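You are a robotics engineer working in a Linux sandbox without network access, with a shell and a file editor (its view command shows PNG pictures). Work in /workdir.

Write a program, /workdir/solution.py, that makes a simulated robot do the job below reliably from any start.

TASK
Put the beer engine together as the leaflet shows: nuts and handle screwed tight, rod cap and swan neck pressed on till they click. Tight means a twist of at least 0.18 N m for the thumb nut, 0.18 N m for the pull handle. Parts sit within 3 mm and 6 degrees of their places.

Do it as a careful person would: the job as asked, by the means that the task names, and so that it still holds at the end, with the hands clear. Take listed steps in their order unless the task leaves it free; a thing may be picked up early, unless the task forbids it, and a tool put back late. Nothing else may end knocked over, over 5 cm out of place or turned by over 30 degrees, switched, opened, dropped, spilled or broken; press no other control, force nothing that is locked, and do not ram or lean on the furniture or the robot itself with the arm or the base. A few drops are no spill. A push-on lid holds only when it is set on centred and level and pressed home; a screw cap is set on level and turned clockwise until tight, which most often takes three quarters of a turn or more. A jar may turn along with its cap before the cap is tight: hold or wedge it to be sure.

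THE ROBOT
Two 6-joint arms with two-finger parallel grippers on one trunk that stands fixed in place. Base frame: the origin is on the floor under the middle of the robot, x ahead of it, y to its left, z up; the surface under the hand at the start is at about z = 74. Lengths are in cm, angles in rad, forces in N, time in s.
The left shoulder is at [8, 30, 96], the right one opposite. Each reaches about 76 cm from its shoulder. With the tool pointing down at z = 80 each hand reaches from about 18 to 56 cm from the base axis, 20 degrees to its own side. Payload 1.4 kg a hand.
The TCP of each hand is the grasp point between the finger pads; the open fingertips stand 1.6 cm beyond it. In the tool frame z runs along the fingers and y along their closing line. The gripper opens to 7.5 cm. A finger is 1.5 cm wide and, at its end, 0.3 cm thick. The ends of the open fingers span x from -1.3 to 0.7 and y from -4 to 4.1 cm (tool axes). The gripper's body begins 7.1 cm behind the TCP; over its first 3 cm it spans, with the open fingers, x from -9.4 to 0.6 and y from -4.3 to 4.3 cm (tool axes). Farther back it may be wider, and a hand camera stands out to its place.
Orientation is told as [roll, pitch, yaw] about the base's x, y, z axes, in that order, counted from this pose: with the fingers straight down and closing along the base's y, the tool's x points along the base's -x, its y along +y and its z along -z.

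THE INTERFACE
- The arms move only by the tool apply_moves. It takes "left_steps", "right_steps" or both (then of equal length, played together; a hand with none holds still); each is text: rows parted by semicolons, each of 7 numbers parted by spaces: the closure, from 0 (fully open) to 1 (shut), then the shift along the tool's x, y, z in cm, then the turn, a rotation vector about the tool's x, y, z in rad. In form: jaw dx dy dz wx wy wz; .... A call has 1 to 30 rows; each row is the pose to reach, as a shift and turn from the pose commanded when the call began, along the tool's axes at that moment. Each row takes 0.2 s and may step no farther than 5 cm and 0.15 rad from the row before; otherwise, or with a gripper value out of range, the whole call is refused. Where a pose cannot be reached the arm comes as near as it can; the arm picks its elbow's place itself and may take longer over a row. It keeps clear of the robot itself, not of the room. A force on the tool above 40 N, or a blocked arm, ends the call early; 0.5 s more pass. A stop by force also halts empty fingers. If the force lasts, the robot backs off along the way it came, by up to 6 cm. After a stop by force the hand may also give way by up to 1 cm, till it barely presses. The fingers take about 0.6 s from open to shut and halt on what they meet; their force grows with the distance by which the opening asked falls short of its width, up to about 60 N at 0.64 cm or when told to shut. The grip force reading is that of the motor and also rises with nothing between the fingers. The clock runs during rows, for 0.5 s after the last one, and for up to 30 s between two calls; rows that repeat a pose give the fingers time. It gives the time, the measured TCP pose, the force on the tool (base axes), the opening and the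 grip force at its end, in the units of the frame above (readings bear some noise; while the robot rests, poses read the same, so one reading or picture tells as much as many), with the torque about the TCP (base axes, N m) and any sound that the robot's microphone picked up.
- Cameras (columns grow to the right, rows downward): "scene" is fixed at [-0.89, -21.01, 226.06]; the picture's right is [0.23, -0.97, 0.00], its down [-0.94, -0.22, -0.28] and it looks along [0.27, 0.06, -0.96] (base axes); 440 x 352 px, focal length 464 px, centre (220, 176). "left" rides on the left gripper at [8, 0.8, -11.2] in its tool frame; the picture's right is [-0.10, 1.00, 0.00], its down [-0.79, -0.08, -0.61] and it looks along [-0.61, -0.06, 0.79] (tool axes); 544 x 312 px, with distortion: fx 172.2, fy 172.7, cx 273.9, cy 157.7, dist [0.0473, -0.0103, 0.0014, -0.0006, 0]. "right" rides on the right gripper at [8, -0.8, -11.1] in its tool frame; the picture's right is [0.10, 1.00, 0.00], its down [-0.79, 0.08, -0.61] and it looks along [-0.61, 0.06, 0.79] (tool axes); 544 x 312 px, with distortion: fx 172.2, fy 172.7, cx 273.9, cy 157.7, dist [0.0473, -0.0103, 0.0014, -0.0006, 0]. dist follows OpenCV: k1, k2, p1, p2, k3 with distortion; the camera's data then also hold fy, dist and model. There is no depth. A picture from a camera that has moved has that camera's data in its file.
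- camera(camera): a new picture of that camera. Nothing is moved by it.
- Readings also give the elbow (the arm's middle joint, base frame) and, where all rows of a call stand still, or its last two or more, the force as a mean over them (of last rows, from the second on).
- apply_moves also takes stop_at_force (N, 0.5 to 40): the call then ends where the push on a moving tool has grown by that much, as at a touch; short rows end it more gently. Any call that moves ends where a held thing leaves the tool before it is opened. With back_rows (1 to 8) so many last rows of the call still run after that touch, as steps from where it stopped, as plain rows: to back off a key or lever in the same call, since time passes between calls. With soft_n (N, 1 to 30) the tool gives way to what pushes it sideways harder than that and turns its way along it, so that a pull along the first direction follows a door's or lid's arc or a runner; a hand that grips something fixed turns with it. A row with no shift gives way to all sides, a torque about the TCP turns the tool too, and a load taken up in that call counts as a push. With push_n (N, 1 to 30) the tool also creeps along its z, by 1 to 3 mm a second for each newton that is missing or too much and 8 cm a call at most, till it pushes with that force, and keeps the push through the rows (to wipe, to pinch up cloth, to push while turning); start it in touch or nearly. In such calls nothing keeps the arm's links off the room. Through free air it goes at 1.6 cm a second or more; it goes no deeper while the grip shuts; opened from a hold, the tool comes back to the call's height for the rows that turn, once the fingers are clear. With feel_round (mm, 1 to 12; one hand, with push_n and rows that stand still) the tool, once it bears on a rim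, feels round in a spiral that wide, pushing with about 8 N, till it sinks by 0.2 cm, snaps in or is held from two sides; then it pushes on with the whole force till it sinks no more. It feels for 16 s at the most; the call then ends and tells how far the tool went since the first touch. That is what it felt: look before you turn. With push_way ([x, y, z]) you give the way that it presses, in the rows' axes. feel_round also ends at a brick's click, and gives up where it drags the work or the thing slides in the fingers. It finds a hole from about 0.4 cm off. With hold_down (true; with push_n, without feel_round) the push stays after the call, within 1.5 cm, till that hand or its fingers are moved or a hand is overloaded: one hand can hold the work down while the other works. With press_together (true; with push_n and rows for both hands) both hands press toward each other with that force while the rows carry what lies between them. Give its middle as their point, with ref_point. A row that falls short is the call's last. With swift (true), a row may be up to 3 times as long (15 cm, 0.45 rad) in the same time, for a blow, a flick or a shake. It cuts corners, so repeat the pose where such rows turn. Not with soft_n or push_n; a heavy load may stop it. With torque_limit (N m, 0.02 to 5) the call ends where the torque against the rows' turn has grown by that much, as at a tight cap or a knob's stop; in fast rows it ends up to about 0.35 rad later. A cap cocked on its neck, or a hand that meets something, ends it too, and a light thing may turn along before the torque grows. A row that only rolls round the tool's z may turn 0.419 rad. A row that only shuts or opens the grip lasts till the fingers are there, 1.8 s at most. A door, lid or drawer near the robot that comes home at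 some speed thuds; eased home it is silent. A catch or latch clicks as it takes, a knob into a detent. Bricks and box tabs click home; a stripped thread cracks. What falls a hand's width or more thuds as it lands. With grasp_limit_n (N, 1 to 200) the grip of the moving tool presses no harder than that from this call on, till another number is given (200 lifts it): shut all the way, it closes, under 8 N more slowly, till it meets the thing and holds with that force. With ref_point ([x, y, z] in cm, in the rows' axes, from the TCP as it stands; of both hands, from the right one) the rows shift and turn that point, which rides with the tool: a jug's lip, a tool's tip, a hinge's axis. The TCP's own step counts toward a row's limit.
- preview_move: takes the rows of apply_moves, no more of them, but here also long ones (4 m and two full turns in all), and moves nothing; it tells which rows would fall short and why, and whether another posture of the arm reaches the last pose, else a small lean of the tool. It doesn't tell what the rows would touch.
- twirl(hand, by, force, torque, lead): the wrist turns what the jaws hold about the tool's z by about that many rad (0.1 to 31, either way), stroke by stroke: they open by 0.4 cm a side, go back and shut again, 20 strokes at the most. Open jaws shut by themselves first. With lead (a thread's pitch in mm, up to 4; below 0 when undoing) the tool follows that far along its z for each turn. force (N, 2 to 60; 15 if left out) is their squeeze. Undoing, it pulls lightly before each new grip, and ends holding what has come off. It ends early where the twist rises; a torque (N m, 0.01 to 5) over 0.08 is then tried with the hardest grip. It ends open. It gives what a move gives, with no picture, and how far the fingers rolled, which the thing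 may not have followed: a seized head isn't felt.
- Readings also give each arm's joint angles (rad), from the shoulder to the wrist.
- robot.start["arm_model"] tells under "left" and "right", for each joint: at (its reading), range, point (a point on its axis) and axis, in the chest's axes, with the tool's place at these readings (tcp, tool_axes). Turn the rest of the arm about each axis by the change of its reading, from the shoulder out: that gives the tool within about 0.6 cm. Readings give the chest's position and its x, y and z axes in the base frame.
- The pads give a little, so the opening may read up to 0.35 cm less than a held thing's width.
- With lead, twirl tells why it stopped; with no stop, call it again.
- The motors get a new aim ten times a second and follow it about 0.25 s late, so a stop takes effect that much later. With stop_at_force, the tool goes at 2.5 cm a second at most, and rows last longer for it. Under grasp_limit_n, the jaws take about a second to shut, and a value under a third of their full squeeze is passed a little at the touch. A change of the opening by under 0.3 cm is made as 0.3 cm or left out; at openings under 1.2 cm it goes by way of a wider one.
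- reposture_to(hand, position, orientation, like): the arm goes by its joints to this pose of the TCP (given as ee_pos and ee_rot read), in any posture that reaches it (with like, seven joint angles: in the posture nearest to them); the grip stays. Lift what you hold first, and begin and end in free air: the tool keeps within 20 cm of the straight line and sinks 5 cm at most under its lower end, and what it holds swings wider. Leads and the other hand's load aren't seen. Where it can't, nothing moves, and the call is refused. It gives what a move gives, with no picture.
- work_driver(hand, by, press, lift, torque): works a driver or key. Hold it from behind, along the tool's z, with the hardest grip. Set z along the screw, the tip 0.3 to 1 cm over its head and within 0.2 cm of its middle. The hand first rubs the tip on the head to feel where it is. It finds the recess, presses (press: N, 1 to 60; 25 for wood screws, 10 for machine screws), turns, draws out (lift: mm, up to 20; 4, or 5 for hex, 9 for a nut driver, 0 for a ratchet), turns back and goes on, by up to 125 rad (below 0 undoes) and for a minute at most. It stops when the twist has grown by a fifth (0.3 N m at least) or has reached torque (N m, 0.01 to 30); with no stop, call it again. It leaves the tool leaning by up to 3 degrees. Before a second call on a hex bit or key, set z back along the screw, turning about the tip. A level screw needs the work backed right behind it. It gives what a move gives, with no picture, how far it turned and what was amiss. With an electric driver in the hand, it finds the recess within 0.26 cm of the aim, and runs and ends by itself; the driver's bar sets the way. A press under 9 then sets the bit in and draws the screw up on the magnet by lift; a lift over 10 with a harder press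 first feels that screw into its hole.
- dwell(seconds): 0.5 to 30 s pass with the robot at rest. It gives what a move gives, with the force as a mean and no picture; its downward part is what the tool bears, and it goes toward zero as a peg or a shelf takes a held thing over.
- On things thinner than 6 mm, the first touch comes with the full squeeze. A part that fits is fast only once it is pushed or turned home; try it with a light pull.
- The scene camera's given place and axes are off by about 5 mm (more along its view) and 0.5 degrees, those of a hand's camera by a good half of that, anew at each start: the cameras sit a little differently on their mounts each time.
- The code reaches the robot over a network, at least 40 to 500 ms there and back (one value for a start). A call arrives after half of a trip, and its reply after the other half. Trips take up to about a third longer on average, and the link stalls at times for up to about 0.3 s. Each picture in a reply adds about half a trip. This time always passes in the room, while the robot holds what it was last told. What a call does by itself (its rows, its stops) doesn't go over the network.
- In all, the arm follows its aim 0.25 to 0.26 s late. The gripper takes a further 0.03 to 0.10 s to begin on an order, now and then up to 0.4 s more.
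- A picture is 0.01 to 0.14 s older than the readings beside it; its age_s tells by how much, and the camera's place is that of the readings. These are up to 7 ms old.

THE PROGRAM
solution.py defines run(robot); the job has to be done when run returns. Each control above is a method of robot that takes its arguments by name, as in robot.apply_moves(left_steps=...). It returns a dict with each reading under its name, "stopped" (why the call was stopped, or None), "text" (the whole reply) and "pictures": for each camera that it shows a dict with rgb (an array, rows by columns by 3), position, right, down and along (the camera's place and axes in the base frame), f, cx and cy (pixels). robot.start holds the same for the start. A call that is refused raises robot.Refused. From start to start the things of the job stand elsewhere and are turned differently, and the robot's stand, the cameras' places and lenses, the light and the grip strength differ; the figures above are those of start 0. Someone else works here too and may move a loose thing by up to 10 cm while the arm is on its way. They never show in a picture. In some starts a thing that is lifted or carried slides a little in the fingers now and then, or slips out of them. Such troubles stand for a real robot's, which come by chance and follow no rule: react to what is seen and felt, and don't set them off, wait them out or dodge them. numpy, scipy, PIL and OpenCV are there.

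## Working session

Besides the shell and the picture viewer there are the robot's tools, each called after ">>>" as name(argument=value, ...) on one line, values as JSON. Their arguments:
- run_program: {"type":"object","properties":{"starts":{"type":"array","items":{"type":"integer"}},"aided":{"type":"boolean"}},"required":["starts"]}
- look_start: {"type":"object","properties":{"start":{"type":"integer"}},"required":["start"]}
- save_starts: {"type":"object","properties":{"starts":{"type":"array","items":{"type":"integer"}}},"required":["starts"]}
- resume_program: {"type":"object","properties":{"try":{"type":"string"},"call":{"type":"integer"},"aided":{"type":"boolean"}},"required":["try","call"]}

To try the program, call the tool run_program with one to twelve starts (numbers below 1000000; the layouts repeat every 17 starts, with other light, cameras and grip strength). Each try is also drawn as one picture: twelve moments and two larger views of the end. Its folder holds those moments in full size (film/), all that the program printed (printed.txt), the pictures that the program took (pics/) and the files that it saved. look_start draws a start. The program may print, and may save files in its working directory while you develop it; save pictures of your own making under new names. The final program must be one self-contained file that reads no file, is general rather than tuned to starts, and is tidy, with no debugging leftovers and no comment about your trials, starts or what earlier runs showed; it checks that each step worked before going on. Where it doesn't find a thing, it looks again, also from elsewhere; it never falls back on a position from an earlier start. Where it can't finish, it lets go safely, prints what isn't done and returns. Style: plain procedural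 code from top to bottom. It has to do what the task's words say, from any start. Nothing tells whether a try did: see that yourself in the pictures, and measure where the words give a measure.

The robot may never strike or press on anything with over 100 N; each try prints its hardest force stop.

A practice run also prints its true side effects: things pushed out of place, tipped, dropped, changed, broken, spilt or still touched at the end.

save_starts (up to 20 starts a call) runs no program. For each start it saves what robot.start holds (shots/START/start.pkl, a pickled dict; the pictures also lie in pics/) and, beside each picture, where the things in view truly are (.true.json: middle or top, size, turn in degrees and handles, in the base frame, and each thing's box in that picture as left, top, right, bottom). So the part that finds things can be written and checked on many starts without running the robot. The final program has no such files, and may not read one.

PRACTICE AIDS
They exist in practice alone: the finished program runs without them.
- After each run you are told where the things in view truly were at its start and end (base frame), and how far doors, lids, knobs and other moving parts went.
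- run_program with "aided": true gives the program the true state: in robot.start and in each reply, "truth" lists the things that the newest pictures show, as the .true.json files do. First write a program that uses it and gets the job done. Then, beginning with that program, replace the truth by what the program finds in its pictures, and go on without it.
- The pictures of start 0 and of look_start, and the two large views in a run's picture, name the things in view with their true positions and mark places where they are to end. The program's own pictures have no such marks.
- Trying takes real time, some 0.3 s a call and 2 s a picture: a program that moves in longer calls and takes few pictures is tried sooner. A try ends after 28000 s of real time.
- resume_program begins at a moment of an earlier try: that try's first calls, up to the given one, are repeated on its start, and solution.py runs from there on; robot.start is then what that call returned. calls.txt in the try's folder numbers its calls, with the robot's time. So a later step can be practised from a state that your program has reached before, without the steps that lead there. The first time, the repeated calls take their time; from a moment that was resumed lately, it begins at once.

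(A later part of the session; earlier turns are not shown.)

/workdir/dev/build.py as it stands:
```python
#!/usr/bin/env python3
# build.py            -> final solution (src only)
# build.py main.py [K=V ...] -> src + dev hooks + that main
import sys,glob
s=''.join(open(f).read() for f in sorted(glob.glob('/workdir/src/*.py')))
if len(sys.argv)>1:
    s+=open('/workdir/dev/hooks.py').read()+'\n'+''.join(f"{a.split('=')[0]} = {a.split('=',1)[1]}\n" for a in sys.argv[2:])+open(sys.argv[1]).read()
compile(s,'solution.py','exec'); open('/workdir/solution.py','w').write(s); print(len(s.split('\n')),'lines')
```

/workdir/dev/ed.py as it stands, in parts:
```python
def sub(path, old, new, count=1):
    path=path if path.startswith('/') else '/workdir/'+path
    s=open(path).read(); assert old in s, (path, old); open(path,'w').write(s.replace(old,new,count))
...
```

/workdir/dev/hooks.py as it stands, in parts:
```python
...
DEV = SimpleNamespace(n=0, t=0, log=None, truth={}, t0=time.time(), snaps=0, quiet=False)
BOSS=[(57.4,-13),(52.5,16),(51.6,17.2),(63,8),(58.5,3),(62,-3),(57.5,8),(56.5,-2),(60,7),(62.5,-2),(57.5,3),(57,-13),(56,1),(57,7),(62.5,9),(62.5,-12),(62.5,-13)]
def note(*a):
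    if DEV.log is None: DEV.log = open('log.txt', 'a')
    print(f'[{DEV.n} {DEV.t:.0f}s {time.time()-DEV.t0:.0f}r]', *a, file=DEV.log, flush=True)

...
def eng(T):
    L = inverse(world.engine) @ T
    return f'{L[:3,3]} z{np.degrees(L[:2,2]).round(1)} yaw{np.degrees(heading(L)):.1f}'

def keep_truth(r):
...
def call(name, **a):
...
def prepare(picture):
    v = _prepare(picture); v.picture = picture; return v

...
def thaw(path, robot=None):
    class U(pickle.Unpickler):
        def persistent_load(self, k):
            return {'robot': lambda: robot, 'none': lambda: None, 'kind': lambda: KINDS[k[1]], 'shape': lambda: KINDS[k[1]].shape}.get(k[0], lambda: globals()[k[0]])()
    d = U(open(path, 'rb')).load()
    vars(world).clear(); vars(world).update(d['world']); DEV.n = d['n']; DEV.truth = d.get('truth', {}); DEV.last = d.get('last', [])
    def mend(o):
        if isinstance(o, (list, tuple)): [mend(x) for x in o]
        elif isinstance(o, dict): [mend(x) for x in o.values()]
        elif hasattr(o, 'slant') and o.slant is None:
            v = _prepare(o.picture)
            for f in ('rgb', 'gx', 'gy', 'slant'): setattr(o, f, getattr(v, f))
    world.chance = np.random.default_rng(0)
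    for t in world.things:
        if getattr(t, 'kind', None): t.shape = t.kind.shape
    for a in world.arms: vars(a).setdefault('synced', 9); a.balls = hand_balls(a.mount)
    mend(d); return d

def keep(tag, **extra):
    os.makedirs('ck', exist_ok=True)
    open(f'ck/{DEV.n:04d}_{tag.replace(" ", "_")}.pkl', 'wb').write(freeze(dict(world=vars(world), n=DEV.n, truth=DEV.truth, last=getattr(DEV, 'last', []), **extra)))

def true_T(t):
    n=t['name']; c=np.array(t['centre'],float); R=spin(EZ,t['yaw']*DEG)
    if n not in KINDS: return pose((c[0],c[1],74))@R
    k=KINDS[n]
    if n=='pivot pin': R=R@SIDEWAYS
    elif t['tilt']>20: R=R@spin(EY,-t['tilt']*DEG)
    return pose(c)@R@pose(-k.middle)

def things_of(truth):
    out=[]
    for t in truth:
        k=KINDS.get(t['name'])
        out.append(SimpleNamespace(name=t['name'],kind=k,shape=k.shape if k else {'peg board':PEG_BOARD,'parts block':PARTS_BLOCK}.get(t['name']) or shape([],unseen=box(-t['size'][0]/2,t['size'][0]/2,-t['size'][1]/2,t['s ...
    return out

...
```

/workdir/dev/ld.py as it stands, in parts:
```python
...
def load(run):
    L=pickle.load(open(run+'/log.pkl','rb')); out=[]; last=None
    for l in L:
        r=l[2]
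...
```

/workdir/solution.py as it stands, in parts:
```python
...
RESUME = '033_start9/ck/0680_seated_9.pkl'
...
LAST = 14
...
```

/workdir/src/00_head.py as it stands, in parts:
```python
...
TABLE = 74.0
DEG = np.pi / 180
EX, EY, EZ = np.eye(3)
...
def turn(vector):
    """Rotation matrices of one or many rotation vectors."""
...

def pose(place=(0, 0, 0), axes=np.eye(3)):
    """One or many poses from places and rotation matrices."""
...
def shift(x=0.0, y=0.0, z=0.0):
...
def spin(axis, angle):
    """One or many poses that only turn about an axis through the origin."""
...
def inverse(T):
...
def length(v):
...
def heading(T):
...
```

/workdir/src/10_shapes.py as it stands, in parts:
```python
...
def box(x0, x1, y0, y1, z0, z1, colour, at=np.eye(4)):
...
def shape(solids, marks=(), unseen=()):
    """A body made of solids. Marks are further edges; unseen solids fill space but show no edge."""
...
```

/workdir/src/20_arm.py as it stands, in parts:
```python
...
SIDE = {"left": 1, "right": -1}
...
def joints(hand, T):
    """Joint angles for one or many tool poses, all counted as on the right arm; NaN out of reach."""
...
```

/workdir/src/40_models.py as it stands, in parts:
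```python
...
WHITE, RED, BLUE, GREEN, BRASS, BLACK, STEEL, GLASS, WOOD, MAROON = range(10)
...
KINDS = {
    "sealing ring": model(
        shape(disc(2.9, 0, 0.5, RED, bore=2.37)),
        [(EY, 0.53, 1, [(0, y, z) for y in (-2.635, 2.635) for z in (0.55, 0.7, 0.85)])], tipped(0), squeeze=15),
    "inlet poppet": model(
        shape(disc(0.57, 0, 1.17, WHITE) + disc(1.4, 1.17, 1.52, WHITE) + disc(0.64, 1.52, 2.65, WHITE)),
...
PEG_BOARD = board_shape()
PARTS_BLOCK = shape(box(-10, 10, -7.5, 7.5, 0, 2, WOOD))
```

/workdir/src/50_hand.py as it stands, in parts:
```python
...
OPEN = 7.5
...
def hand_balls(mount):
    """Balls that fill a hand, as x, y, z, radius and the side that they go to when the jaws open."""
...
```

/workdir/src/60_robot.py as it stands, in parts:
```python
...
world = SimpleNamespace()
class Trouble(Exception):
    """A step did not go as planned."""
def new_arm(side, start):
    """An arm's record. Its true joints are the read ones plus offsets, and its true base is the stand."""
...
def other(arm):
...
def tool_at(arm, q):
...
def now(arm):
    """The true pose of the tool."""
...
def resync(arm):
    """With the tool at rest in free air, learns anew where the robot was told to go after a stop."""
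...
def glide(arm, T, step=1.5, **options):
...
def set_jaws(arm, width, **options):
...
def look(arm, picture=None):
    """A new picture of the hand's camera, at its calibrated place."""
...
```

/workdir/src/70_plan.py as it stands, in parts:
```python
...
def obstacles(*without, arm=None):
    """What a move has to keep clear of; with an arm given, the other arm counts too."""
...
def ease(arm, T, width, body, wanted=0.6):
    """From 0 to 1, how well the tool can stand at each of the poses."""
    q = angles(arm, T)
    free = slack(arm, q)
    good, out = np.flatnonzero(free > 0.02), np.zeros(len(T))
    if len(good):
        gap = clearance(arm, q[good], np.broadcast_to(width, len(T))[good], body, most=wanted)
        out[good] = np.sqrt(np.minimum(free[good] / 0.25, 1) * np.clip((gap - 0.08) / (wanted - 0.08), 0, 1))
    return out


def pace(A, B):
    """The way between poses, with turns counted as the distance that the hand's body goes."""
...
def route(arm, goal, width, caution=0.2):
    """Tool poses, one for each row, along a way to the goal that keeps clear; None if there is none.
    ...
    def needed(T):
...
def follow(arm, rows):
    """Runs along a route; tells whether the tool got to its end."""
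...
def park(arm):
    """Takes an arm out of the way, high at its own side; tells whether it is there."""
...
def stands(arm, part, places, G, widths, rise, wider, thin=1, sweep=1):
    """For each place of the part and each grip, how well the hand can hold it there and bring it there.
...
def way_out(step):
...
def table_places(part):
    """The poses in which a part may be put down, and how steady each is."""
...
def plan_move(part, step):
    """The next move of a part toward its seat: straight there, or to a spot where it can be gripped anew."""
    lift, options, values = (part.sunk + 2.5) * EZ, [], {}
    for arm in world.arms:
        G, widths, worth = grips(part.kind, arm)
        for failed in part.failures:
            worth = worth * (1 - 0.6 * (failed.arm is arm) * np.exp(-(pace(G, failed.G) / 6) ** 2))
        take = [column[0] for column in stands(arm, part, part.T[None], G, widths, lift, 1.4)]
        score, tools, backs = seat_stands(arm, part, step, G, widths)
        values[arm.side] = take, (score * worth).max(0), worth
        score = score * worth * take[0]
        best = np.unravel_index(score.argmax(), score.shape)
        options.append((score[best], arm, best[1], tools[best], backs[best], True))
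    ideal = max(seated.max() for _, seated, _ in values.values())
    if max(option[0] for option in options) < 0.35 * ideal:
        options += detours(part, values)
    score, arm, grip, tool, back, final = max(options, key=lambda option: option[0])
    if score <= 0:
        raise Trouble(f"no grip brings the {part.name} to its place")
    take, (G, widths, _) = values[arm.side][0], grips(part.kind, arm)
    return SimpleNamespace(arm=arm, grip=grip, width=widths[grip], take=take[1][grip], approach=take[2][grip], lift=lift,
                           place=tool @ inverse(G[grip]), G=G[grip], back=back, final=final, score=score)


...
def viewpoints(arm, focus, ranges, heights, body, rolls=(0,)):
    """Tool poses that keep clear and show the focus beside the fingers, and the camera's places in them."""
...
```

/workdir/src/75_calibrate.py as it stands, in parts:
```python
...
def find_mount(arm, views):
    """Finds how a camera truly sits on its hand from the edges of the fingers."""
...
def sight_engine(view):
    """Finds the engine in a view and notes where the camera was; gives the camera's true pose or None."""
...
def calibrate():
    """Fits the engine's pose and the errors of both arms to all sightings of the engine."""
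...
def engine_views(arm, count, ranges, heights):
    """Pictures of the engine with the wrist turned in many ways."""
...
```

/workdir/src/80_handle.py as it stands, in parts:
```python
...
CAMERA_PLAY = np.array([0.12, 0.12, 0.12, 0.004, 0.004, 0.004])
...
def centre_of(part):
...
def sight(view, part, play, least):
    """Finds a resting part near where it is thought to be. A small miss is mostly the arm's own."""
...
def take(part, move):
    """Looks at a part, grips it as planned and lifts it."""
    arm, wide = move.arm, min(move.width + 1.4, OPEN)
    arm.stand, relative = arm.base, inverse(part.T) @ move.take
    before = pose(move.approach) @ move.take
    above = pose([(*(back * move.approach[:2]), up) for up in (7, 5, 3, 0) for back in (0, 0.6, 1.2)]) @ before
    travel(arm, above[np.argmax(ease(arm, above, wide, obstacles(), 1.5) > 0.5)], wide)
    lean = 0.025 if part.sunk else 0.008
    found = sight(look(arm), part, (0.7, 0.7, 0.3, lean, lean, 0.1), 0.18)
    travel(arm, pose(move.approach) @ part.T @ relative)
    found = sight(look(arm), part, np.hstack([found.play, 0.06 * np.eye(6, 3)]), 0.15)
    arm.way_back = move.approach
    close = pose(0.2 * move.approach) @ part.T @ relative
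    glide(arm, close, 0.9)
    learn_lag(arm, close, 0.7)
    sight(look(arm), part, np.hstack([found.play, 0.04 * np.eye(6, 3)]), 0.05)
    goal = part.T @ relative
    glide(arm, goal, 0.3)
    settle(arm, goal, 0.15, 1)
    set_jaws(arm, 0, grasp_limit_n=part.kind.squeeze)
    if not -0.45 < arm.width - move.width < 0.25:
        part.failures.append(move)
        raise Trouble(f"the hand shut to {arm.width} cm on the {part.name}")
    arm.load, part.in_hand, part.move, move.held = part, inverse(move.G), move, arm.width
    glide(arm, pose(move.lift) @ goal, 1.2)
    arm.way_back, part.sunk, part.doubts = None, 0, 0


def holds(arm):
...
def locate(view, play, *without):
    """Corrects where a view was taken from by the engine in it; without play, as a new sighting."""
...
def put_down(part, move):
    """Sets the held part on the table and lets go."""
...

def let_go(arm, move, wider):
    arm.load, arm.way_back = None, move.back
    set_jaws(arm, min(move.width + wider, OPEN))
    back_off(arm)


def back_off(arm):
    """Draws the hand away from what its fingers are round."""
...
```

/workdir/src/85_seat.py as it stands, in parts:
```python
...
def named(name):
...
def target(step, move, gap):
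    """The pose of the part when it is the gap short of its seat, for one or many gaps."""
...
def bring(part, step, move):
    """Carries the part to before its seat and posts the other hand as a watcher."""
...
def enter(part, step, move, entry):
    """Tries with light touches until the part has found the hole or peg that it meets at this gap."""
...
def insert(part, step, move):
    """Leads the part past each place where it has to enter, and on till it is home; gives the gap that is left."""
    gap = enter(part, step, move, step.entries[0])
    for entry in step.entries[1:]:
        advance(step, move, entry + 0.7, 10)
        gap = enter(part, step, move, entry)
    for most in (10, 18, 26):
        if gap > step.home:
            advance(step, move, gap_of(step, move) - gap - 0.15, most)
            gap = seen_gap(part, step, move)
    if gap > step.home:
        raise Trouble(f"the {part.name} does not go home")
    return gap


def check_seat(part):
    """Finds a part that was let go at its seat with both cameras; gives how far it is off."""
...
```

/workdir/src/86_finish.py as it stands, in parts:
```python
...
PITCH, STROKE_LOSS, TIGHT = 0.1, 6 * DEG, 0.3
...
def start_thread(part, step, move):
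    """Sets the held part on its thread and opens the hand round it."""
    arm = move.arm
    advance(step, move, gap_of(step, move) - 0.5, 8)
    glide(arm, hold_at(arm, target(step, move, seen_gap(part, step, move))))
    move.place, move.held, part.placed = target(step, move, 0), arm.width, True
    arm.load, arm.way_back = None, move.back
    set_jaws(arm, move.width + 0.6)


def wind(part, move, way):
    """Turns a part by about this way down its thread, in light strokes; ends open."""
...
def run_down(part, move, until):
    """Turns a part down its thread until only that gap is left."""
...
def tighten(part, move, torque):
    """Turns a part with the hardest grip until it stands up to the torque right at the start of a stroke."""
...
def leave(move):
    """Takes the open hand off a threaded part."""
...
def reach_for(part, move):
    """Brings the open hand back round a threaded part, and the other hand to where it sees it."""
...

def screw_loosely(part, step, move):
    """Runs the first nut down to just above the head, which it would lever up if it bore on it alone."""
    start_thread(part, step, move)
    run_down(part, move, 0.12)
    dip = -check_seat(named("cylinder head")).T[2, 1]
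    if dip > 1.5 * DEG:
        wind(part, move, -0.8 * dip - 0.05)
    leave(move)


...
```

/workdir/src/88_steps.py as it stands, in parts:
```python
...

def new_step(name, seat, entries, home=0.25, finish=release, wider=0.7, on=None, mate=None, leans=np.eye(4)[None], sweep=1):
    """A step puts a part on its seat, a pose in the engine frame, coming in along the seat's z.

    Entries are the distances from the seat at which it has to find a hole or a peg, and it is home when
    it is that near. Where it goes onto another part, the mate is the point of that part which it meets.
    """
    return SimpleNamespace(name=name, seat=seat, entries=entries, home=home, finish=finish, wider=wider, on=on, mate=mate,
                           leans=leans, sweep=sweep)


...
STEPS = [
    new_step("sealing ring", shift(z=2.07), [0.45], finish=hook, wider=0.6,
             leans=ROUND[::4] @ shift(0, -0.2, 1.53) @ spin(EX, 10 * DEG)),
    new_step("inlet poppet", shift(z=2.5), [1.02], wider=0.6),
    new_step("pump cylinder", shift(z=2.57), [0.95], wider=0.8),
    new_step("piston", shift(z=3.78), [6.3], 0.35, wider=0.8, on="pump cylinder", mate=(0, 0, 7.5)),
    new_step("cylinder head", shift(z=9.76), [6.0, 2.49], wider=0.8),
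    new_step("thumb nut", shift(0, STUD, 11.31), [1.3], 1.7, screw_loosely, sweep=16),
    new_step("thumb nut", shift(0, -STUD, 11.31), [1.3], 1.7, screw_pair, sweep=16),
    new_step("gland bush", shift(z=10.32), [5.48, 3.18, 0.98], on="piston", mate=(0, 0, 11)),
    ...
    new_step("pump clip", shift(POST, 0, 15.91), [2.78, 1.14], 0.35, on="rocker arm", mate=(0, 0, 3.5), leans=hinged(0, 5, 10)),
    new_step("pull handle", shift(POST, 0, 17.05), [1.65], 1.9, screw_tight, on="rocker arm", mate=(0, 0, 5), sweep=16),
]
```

View /workdir/tmp/a.png

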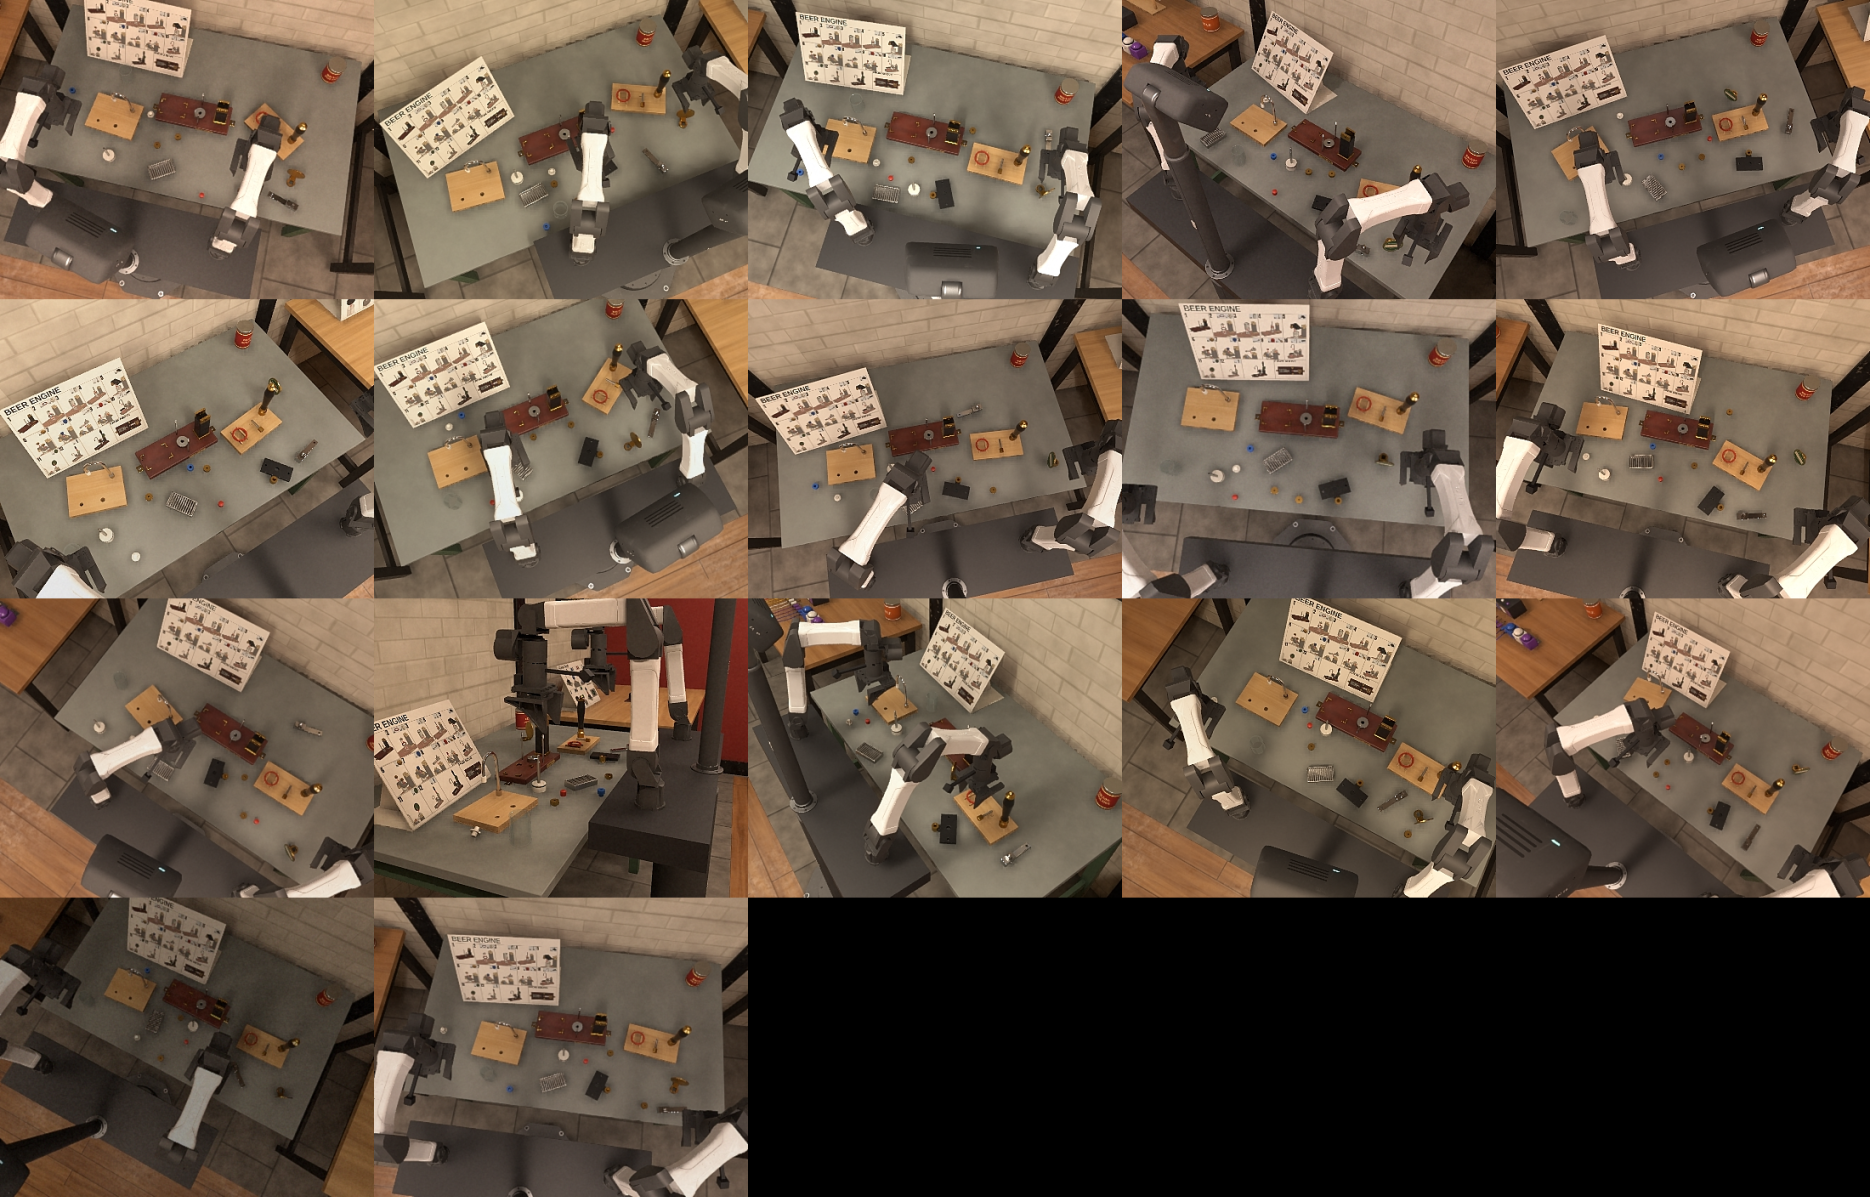

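```bash
cd /workdir && cat dev/ed.py && cat > src/78_survey.py <<'E'


# ---------------------------------------------------------------- surveying the table

def new_thing(name, body, T):
    """A thing on the table. A part comes free by its lift, and may lean by about so many radians."""
    return SimpleNamespace(name=name, shape=body, T=T, kind=KINDS.get(name), placed=False, lift=2.5 * EZ, lean=0.008,
                           failures=[], doubts=0)


UNSEEN = new_thing("unseen things", shape([], unseen=box(15, 100, -90, 90, TABLE, 96, GLASS)
                                          + box(66, 100, -90, 90, TABLE, 101, GLASS)), np.eye(4))


def table_views(arm):
    """Pictures of the arm's half of the table."""
    views = []
    for x, y in ((27, 44), (48, 46), (68, 44), (68, 12), (48, 14), (29, 12)):
        focus = np.array([x, SIDE[arm.side] * y, TABLE]) + world.chance.uniform(-2, 2, 3) * (1, 1, 0)
        tools, eyes = viewpoints(arm, focus, (28, 32, 37, 44), (45, 60, 74, 88), obstacles(arm=arm))
        for best in np.argsort(length(eyes - focus) + 0.08 * pace(tools, now(arm)))[:24:6]:
            rows = route(arm, tools[best], OPEN)
            if rows is not None:
                arm.jaw = 0.0
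                follow(arm, rows)
                views.append(look(arm))
                break
    return views


def survey(pictures_of):
    """Takes pictures with each arm in turn, keeping above anything that may stand on the table."""
    world.things.append(UNSEEN)
    try:
        return [view for arm in world.arms if park(other(arm)) for view in pictures_of(arm)]
    finally:
        world.things = [thing for thing in world.things if thing is not UNSEEN]


def learn_from(views):
    """Calibrates the arms by views, and puts each view where it was truly taken from."""
    for view in views * 2:
        sight_engine(view)
        calibrate()
    for view in views:
        arm = view.arm
        view.tool = tool_at(arm, joints(arm.side, view.read) + arm.offsets)
        view.T, view.hands[0] = view.tool @ arm.mount, (view.hands[0][0], view.tool)
        locate(view, CAMERA_PLAY)


def get_bearings():
    """Finds the engine, calibrates the arms by it, and finds all the other things."""
    for arm in world.arms:
        glide(arm, shift(z=max(102 - arm.read[2, 3], 0)) @ now(arm), 3)
    views = survey(table_views)
    for arm in world.arms:
        find_mount(arm, [view for view in views if view.arm is arm])
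        park(arm)
    world.engine = world.guess = find_engine(views, prepare(call("camera", camera="scene")["pictures"]["scene"]))
    views += survey(lambda arm: engine_views(arm, 4, (24, 30, 37), (30, 42, 55, 68)))
    learn_from(views)
    find_things(views)
    for arm in world.arms:
        park(other(arm))
        learn_from(engine_views(arm, 3, (22, 30, 40), (10, 20)))
E
cat > src/90_main.py <<'E'


# ---------------------------------------------------------------- the job

def fetch(part, step):
    """Takes a part in a grip that can bring it to its seat, putting it down and gripping it anew where needed."""
    for _ in range(4):
        calibrate()
        move = plan_move(part, step)
        take(part, move)
        if move.final:
            return
        put_down(part, move)
    raise Trouble(f"no grip brings the {part.name} to its place")


def is_home(part, step, found):
    """Whether a fit shows a part on its seat."""
    off = inverse(world.engine @ step.seat) @ found.T
    return found.score > 0.1 and length(off[:3, 3]) < 0.5 and off[2, 2] > np.cos(9 * DEG)


def recover(part, step):
    """After a mishap, draws the hands back. A part in the hand gets a second try; any other is looked for."""
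    for arm in world.arms:
        free_hand(arm)
    if any(arm.load for arm in world.arms):
        part.failures.append(part.move)
        if sum(move is part.move for move in part.failures) > 1:
            lay_aside(part, part.move)
    else:
        for arm in world.arms:
            park(arm)
        find_again(part, step)


def carry_out(step):
    """Does one step of the leaflet and checks it, with several attempts."""
    part = next(thing for thing in world.things if thing.name == step.name and not thing.placed)
    part.seat, step.support = step.seat, named(step.on)
    for attempt in range(9):
        try:
            if attempt:
                recover(part, step)
            if not part.placed:
                if not any(arm.load for arm in world.arms):
                    fetch(part, step)
                bring(part, step, part.move)
                insert(part, step, part.move)
                step.finish(part, step, part.move)
                part.placed, part.T = True, part.T if step.fasten else world.engine @ step.seat
            if step.fasten:
                step.fasten(part)
            if not is_home(part, step, check_seat(part)):
                raise Trouble(f"the {part.name} is not on its seat")
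            part.T = world.engine @ step.seat
            return
        except Trouble as trouble:
            print(f"{step.name}: {trouble}")
    raise Trouble(f"the {step.name} could not be fitted")


def clear_hands():
    """Puts down whatever is still held and takes both arms away."""
    for action in (free_hand, lambda arm: arm.load and lay_aside(arm.load, arm.load.move), park):
        for arm in world.arms:
            try:
                action(arm)
            except Trouble as trouble:
                print(f"clearing the hands: {trouble}")


def begin(robot):
    world.robot, world.chance = robot, np.random.default_rng(0)
    world.arms = [new_arm(side, robot.start) for side in ("left", "right")]
    world.engine, world.things = shift(z=-TABLE), []
    world.errors, world.doubt, world.sightings = np.zeros(36), np.eye(36), {}


def run(robot):
    begin(robot)
    steps = list(STEPS)
    try:
        get_bearings()
        while steps:
            carry_out(steps[0])
            steps.pop(0)
        print("The beer engine is put together.")
    except Trouble as trouble:
        print(f"Stopped, as {trouble}. Not fitted: {', '.join(step.name for step in steps)}.")
    clear_hands()
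E
cat > tmp/e.py <<'E'
import sys; sys.path.insert(0,'dev')
from ed import *
sub('src/70_plan.py','lift, options, values = (part.sunk + 2.5) * EZ, [], {}','options, values = [], {}')
sub('src/70_plan.py','G, widths, lift, 1.4)]','G, widths, part.lift, 1.4)]')
sub('src/70_plan.py','approach=take[2][grip], lift=lift,\n                           place=tool @ inverse(G[grip]), G=G[grip], back=back, final=final, score=score)','approach=take[2][grip],\n                           place=tool @ inverse(G[grip]), G=G[grip], back=back, final=final, score=score)')
sub('src/80_handle.py','''    lean = 0.025 if part.sunk else 0.008
    found = sight(look(arm), part, (0.7, 0.7, 0.3, lean, lean, 0.1), 0.18)''','''    found = sight(look(arm), part, (0.7, 0.7, 0.3, part.lean, part.lean, 0.1), 0.18)''')
sub('src/80_handle.py','''    glide(arm, pose(move.lift) @ goal, 1.2)
    arm.way_back, part.sunk, part.doubts = None, 0, 0''','''    arm.way_back = part.lift
    glide(arm, pose(part.lift) @ goal, 1.2)
    arm.way_back, part.lift, part.lean, part.doubts = None, 2.5 * EZ, 0.008, 0''')
sub('src/80_handle.py','''def let_go(arm''','''def lay_aside(part, move):
    """Puts the held part on the table, wherever the present grip allows."""
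    places, steady = table_places(part)
    score, tools, backs = stands(move.arm, part, places, inverse(part.in_hand)[None], np.array([move.width]), 2.5 * EZ, 1.2, 3)
    if score.max() <= 0:
        raise Trouble(f"the {part.name} cannot be put down")
    best = (score * steady).argmax()
    move.place, move.back = tools[best, 0] @ part.in_hand, backs[best, 0]
    put_down(part, move)


def let_go(arm''')
open('src/80_handle.py','a').write('''

def free_hand(arm):
    """Draws a hand back from its work, and opens it first unless it holds its part."""
    if not holds(arm):
        arm.load = None
        if arm.way_back is not None:
            set_jaws(arm, min(arm.width + 0.8, OPEN))
    back_off(arm)
    resync(arm)
''')
sub('src/85_seat.py','''    gap = enter(part, step, move, step.entries[0])
''','''    move.arm.way_back = (step.entries[0] + 1) * way_out(step)
    gap = enter(part, step, move, step.entries[0])
''')
s=open('src/86_finish.py').read()
s=s[:s.index('def screw_loosely')]+'''def screw(part, until, torque=0):
    """Runs a part down its thread, and tightens it if a torque is given; ends with the hand round it."""
    if part.move.arm.way_back is None:
        reach_for(part, part.move)
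    run_down(part, part.move, until)
    if torque:
        tighten(part, part.move, torque)


def screw_loosely(part):
    """Runs the first nut down to just above the head, which it would lever up if it bore on it alone."""
    screw(part, 0.12)
    head = named("cylinder head")
    dip, head.T = -(inverse(world.engine) @ check_seat(head).T)[2, 1], world.engine @ head.seat
    if dip > 1.5 * DEG:
        wind(part, part.move, -0.8 * dip - 0.05)
    leave(part.move)


def screw_pair(part):
    """Makes the second nut snug, then tightens the first and the second in turn."""
    first = next(thing for thing in world.things if thing.name == part.name and thing is not part)
    for nut, torque in ((part, 0.4 * TIGHT), (first, TIGHT), (part, TIGHT)):
        screw(nut, 0, torque)
        leave(nut.move)


def screw_tight(part):
    screw(part, 0, TIGHT)
    leave(part.move)
'''
s=s.replace('move.place, move.held, part.placed = target(step, move, 0), arm.width, True','move.place, move.held = target(step, move, 0), arm.width')
open('src/86_finish.py','w').write(s)
sub('src/88_steps.py','''def new_step(name, seat, entries, home=0.25, finish=release, wider=0.7, on=None, mate=None, leans=np.eye(4)[None], sweep=1):''','''def new_step(name, seat, entries, home=0.25, finish=release, fasten=None, wider=0.7, on=None, mate=None,
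             leans=np.eye(4)[None]):''')
sub('src/88_steps.py','''finish=finish, wider=wider, on=on, mate=mate,
                           leans=leans, sweep=sweep)''','''finish=finish, fasten=fasten, wider=wider,
                           on=on, mate=mate, leans=leans, sweep=16 if fasten else 1)''')
sub('src/88_steps.py','screw_loosely, sweep=16','start_thread, screw_loosely')
sub('src/88_steps.py','screw_pair, sweep=16','start_thread, screw_pair')
sub('src/88_steps.py','screw_tight, on="rocker arm", mate=(0, 0, 5), sweep=16','start_thread, screw_tight, on="rocker arm", mate=(0, 0, 5)')
s=open('dev/hooks.py').read()
a=s.index("        out.append(SimpleNamespace(name=t['name'],kind=k"); b=s.index("    return out",a)
s=s[:a]+'''        out.append(new_thing(t['name'],k.shape if k else {'peg board':PEG_BOARD,'parts block':PARTS_BLOCK}.get(t['name']) or shape([],unseen=box(-t['size'][0]/2,t['size'][0]/2,-t['size'][1]/2,t['size'][1]/2,0,t['size'][2],GLASS)),true_T(t)))
        sunk={'swan neck':1.8,'pull handle':1.4}.get(t['name'],0)
        if sunk: out[-1].lift=(sunk+2.5)*EZ; out[-1].lean=.025
'''+s[b:]
s=s.replace("    for a in world.arms: vars(a).setdefault('synced', 9); a.balls = hand_balls(a.mount)","""    for a in world.arms:
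        for k, v in dict(synced=9, bearing=0, way_back=None).items(): vars(a).setdefault(k, v)
        a.balls = hand_balls(a.mount)
    for t in world.things:
        for k, v in dict(failures=[], doubts=0, lift=(getattr(t, 'sunk', 0) + 2.5) * EZ, lean=.025 if getattr(t, 'sunk', 0) else .008).items(): vars(t).setdefault(k, v)""")
open('dev/hooks.py','w').write(s)
E
python3 tmp/e.py && cat > dev/m_run.py <<'E'
# dev main: RESUME=None or checkpoint glob; TRUTH = use true places instead of the finder
import builtins
def print(*a, **k):
    if 'file' in k: return builtins.print(*a, **k)
    note('PRINT', *a); builtins.print(DEV.n, *a)
if TRUTH:
    def find_engine(views, scene):
        DEV.scene = scene
        return pose((*BOSS[int(os.getcwd().split("start")[-1]) % 17], 74)) @ spin(EZ, -90 * DEG)
    def find_things(views):
        keep('survey', views=views, scene=DEV.scene)
        world.things = things_of([t for ts in DEV.truth.values() for t in ts])
    def find_again(part, step):
        views = survey(table_views); learn_from(views)
        keep('resurvey', views=views, part=part, k=[s is step for s in STEPS].index(True))
        ts = [t for t in DEV.truth[part.name] if not any(o is not part and o.name == part.name and length(centre_of(o)[:3, 3] - t['centre']) < 1.5 for o in world.things)]
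        t = ts[0]; note('TRUE', t)
        if part.placed or (t['tilt'] > 10 and part.name != 'pivot pin') or t['centre'][2] > 78 and part.name not in ('piston', 'swan neck', 'pull handle'): raise SystemError('stub cannot')
        part.T = true_T(t)
_recover = recover
def recover(part, step):
    keep('trouble', k=[s is step for s in STEPS].index(True), part=part); _recover(part, step)
_insert = insert
def insert(part, step, move):
    k = [s is step for s in STEPS].index(True)
    keep(f'brought {k}', k=k, part=part); gap = _insert(part, step, move); note('SEATED', part.name, round(gap, 2), eng(part.T)); return gap
def run(robot):
    try:
        first = 0
        if RESUME:
            d = thaw(glob.glob('/workdir/runs/' + RESUME)[0], robot); first = d['k']
            if 'part' in d:
                part, step = d['part'], STEPS[first]; step.support = named(step.on)
                _next = builtins.next
                if part.placed: world.things.insert(0, world.things.pop([t is part for t in world.things].index(True)))
                carry_out(step, part, 'trouble' in RESUME or 'resurvey' in RESUME); first += 1
        else:
            begin(robot); keep_truth(robot.start); get_bearings()
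            note('calibrated', len(world.sightings), 'engine', world.engine[:3, 3], np.degrees(heading(world.engine)), [(np.degrees(a.offsets), a.base[:3, 3]) for a in world.arms])
        for k in range(first, LAST + 1):
            keep(f'before {k}', k=k); note('STEP', k, STEPS[k].name)
            carry_out(STEPS[k])
        print('done')
    except Trouble as e:
        print('STOP', e)
    except Exception:
        note(traceback.format_exc()); builtins.print(traceback.format_exc()[-200:]); return
    clear_hands()
E
python3 - <<'E'
import sys; sys.path.insert(0,'dev')
from ed import *
sub('dev/m_run.py',"""                _next = builtins.next
                if part.placed: world.things.insert(0, world.things.pop([t is part for t in world.things].index(True)))
                carry_out(step, part, 'trouble' in RESUME or 'resurvey' in RESUME); first += 1""","""                if 'trouble' in RESUME or 'resurvey' in RESUME: recover(part, step)
                carry_out(step, part); first += 1""")
sub('dev/m_run.py',"carry_out(STEPS[k])","carry_out(STEPS[k], next(t for t in world.things if t.name == STEPS[k].name and not t.placed))")
sub('src/90_main.py','''def carry_out(step):
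    """Does one step of the leaflet and checks it, with several attempts."""
    part = next(thing for thing in world.things if thing.name == step.name and not thing.placed)
''','''def carry_out(step, part):
    """Does one step of the leaflet and checks it, with several attempts."""
''')
sub('src/90_main.py','carry_out(steps[0])','carry_out(steps[0], next(thing for thing in world.things if thing.name == steps[0].name and not thing.placed))')
E
python3 dev/build.py dev/m_run.py RESUME=None TRUTH=1 LAST=14; cat dev/feas.py; cat dev/lg.py
```

```text
def sub(path, old, new, count=1):
    path=path if path.startswith('/') else '/workdir/'+path
    s=open(path).read(); assert old in s, (path, old); open(path,'w').write(s.replace(old,new,count))
def put(path, name, new):
    """replace top-level def name by new text"""
    import re
    path=path if path.startswith('/') else '/workdir/'+path
    s=open(path).read(); m=re.search(r'^def '+name+r'\(.*?(?=^\S|\Z)',s[:],re.S|re.M) 
    a=m.start(); m2=re.search(r'^[^\s)]',s[a+4:].split('\n',1)[1],re.M); head=a+4+len(s[a+4:].split('\n',1)[0])+1
    b=head+m2.start() if m2 else len(s)
    open(path,'w').write(s[:a]+(new.strip('\n')+('\n\n\n' if m2 else '\n') if new.strip() else '')+s[b:])
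2184 lines
# feas.py layouts(comma|all) steps(comma|all)
exec(open('/workdir/dev/lib.py').read())
note=lambda *a: None
def setup(L):
    s=pickle.load(open(f'/workdir/shots/{L}/start.pkl','rb'))
    world.arms=[new_arm(side,s) for side in ('left','right')]
    world.engine=pose((*BOSS[L],74))@spin(EZ,-90*DEG)
    tr={}
    for c in ('scene','left','right'):
        d=json.load(open(f'/workdir/shots/{L}/pics/000_{c}.true.json')); d=d['things'] if isinstance(d,dict) else d
        for t in d: tr[t['name'],tuple(t['centre'])]=t
    world.things=things_of(list(tr.values()))
def brief(m):
    T=inverse(world.engine)@m.place@m.G
    return f"{m.arm.side[0]}{m.score:.2f}t{np.degrees(np.arccos(np.clip(-T[2,2],-1,1))):.0f}"+(f"a{np.degrees(np.arctan2(-T[0,2],T[1,2])):.0f}w{m.width}" if VERB else '')
if __name__=='__main__':
  Ls=range(17) if sys.argv[1]=='all' else map(int,sys.argv[1].split(',')); Ks=range(15) if sys.argv[2]=='all' else list(map(int,sys.argv[2].split(','))); VERB=len(Ks)<6
  for L in Ls:
    setup(L); out=[]; t0=time.time()
    for k,step in enumerate(STEPS):
        part=[t for t in world.things if t.name==step.name and not t.placed][0]
        if k in Ks:
            txt=[]
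            try:
                for n in range(4):
                    m=plan_move(part,step); txt.append(brief(m))
                    if m.final: break
                    part.T=m.place; part.sunk=0
            except Trouble: txt.append('NONE')
            out.append(f'{k}:'+'>'.join(txt))
        part.placed=True; part.T=world.engine@(step.seat if k else shift(z=2.07))
    print(L,' '.join(out),f'{time.time()-t0:.0f}s',flush=True)
#!/usr/bin/env python3
# lg.py run[:start] [from] [to] [all] : compact log
import sys,glob,re
r=sys.argv[1].split(':'); a=int(sys.argv[2]) if len(sys.argv)>2 else 0; b=int(sys.argv[3]) if len(sys.argv)>3 else 1e9; al=len(sys.argv)>4
for run in sorted(glob.glob(f'/workdir/runs/{int(r[0]):03d}_'+(f'start{r[1]}' if len(r)>1 else '*'))):
  print('==',run.split('/')[-1])
  for l in open(run+'/log.txt'):
    m=re.match(r'\[(\d+) (\d+)s \d+r\] (.*)',l)
    if not m:
        if l.strip() and not l.startswith('  '): print(l.rstrip()[:150])
        continue
    n=int(m[1]); t=m[3]
    if not a<=n<=b or t.startswith('engine seen') and 'None' not in t or t.startswith('Traceback'): continue
    if t.startswith('  .') and not al and not re.search(r'w [\d.]+ +\S',t): continue
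    t=re.sub(r' yaw -?[\d.]+ \(est -?\d+\)','',t); t=re.sub(r' x \[[^\]]*\]','',t); t=re.sub(r'\] \[[\d ]+\]',']',t)
    t=re.sub(r' +',' ',t).replace('[ ','[').replace(' ]',']').replace(' 0.',' .').replace('[0.','[.').replace('-0.','-.').replace('est-true','e-t').replace('true tilt','tt').replace('scores','sc')
    t=re.sub(r'^measure [a-z ]+','m ',t); t=re.sub(r'^(sight|load) [a-z ]+score',r'\1',t)
    print(n,t[:230])
```

```bash
cd /workdir && python3 - <<'E'
import sys; sys.path.insert(0,'dev')
from ed import *
sub('src/78_survey.py','''        return [view for arm in world.arms if park(other(arm)) for view in pictures_of(arm)]
''','''        views = [view for arm in world.arms if park(other(arm)) for view in pictures_of(arm)]
        park(world.arms[-1])
        return views
''')
sub('src/78_survey.py','''if view.arm is arm])
        park(arm)
''','''if view.arm is arm])
''')
sub('dev/m_run.py',"        if RESUME:\n","        if robot.start['t'] > 0:\n")
sub('dev/m_run.py',"first = d['k']","first = d.get('k', 13)")
sub('dev/m_run.py',"for k in range(first, LAST + 1):","for k in range(first, 15 if first else LAST + 1):")
E
ls runs/034_start9/ck | grep -v _v_; python3 dev/build.py dev/m_run.py RESUME="'034_start9/ck/*done_12.pkl'" TRUTH=1 LAST=1
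```

```text
0692_done_9.pkl
0706_brought_10.pkl
0730_seated_10.pkl
0735_done_10.pkl
0749_brought_11.pkl
0759_seated_11.pkl
0764_done_11.pkl
0779_brought_12.pkl
0816_seated_12.pkl
0827_done_12.pkl
0841_brought_13.pkl
2185 lines
```

>>> resume_program(try="034_start9", call=827, aided=true)

```text
start 9: the program ran to its end; ended at 2025 s after 249 calls; force stops 0; side effects: none; picture: runs/035_start9/film.png
truly, at the start (base frame, cm): inlet poppet middle [41.8, 34.7, 75.3], turned 56.0 degrees; sealing ring middle [54.5, -23.8, 77.0], turned -109.0 degrees; pump cylinder middle [45.7, 47.1, 77.7], turned -100.0 degrees; piston middle [35.9, 24.6, 80.0], turned -174.0 degrees; cylinder head middle [34.4, -21.4, 75.3], turned 64.0 degrees; gland bush middle [52.2, 8.4, 75.1], turned -81.0 degrees; rocker arm middle [32.6, -36.9, 76.6], turned 105.0 degrees; pivot pin middle [50.8, -31.0, 76.8], turned -109.0 degrees; drip catcher middle [44.6, 11.4, 75.0], turned 104.0 degrees; pump clip middle [61.0, -53.8, 78.2], turned -145.0 degrees; thumb nut middle [75.2, -20.8, 74.8], turned -41.0 degrees; thumb nut middle [47.8, -10.6, 74.8], turned -122.0 degrees; rod cap middle [39.2, 1.9, 74.9], turned -37.0 degrees; swan neck middle [63.2, 30.1, 82.6], turned -85.0 degrees; pull handle middle [51.9, -37.7, 85.5], turned -109.0 degrees; parts block middle [59.0, 32.8, 75.0], turned -85.0 degrees
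truly, at the end (base frame, cm): sealing ring middle [62.0, -2.6, 76.4], turned 168.0 degrees; pump cylinder middle [62.0, -2.6, 80.4], turned -109.0 degrees; piston middle [62.1, -2.5, 83.8], turned 98.0 degrees; cylinder head middle [62.0, -1.1, 85.0], turned -90.0 degrees; gland bush middle [62.1, -2.5, 85.5], turned -95.0 degrees; rocker arm middle [62.0, -7.1, 90.2], turned -90.0 degrees; pivot pin middle [61.2, -10.9, 88.8], turned -90.0 degrees; drip catcher middle [62.0, 8.7, 77.2], turned 89.0 degrees; pump clip middle [60.9, -10.9, 94.3], turned -90.0 degrees; thumb nut middle [66.3, -2.5, 86.2], turned 22.0 degrees; thumb nut middle [57.7, -2.5, 86.2], turned 174.0 degrees; rod cap middle [62.1, -2.5, 89.6], turned -57.0 degrees; swan neck middle [61.9, 5.2, 93.0], turned -88.0 degrees; pull handle middle [62.0, -10.9, 101.2], turned -158.0 degrees; peg board middle [51.9, -29.9, 75.7], turned -111.0 degrees
1046 pull handle: the pull handle does not get tight
                                                                                                                                              ^^^^^^^^^^^^^^^^^^^^^^^^^^^^^^^^
SystemError: stub cannot
```

>>> run_program(starts=[12], aided=true)

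```text
start 12: the program ran to its end; ended at 193 s after 130 calls; force stops 0; side effects: none; picture: runs/036_start12/film.png
truly, at the start (base frame, cm): inlet poppet middle [27.7, 35.8, 75.3], turned -110.0 degrees; sealing ring middle [47.4, -25.2, 77.0], turned -92.0 degrees; pump cylinder middle [62.8, 24.8, 77.7], turned -123.0 degrees; piston middle [42.2, 20.7, 80.0], turned 71.0 degrees; cylinder head middle [31.6, -28.8, 75.3], turned -38.0 degrees; gland bush middle [32.9, 39.7, 75.1], turned -125.0 degrees; rocker arm middle [45.9, -49.7, 76.6], turned -178.0 degrees; pivot pin middle [45.9, -33.2, 76.8], turned -92.0 degrees; drip catcher middle [26.9, 15.9, 75.0], turned -70.0 degrees; pump clip middle [48.8, -13.9, 78.2], turned -142.0 degrees; thumb nut middle [45.7, 9.8, 74.8], turned 81.0 degrees; thumb nut middle [58.2, -20.2, 74.8], turned 101.0 degrees; rod cap middle [34.7, 32.3, 74.9], turned -96.0 degrees; swan neck middle [52.5, 33.0, 82.6], turned -90.0 degrees; pull handle middle [48.9, -39.3, 85.5], turned -92.0 degrees; peg board middle [47.2, -31.7, 75.7], turned -92.0 degrees
truly, at the end (base frame, cm): inlet poppet middle [27.6, 42.0, 75.2], turned -124.0 degrees; sealing ring middle [57.0, -2.5, 76.4], turned -90.0 degrees; pump cylinder middle [62.8, 24.8, 77.7], turned -123.0 degrees; piston middle [42.2, 20.7, 80.0], turned 71.0 degrees; cylinder head middle [31.6, -28.8, 75.3], turned -38.0 degrees; gland bush middle [32.9, 39.7, 75.1], turned -125.0 degrees; rocker arm middle [45.9, -49.7, 76.6], turned -178.0 degrees; pivot pin middle [45.9, -33.2, 76.8], turned -92.0 degrees; drip catcher middle [26.9, 15.9, 75.0], turned -70.0 degrees; pump clip middle [48.8, -13.9, 78.2], turned -142.0 degrees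; thumb nut middle [45.7, 9.8, 74.8], turned 81.0 degrees; thumb nut middle [58.2, -20.2, 74.8], turned 101.0 degrees; rod cap middle [34.7, 32.3, 74.9], turned -96.0 degrees; swan neck middle [52.5, 33.0, 82.6], turned -90.0 degrees; pull handle middle [48.9, -39.3, 85.5], turned -92.0 degrees; peg board middle [47.2, -31.7, 75.7], turned -92.0 degrees
102 inlet poppet: the inlet poppet is not where it was
                                                                                                                                              ^^^^^^^^^^^^^^^^^^^^^^^^^^^^^^^^
SystemError: stub cannot
```

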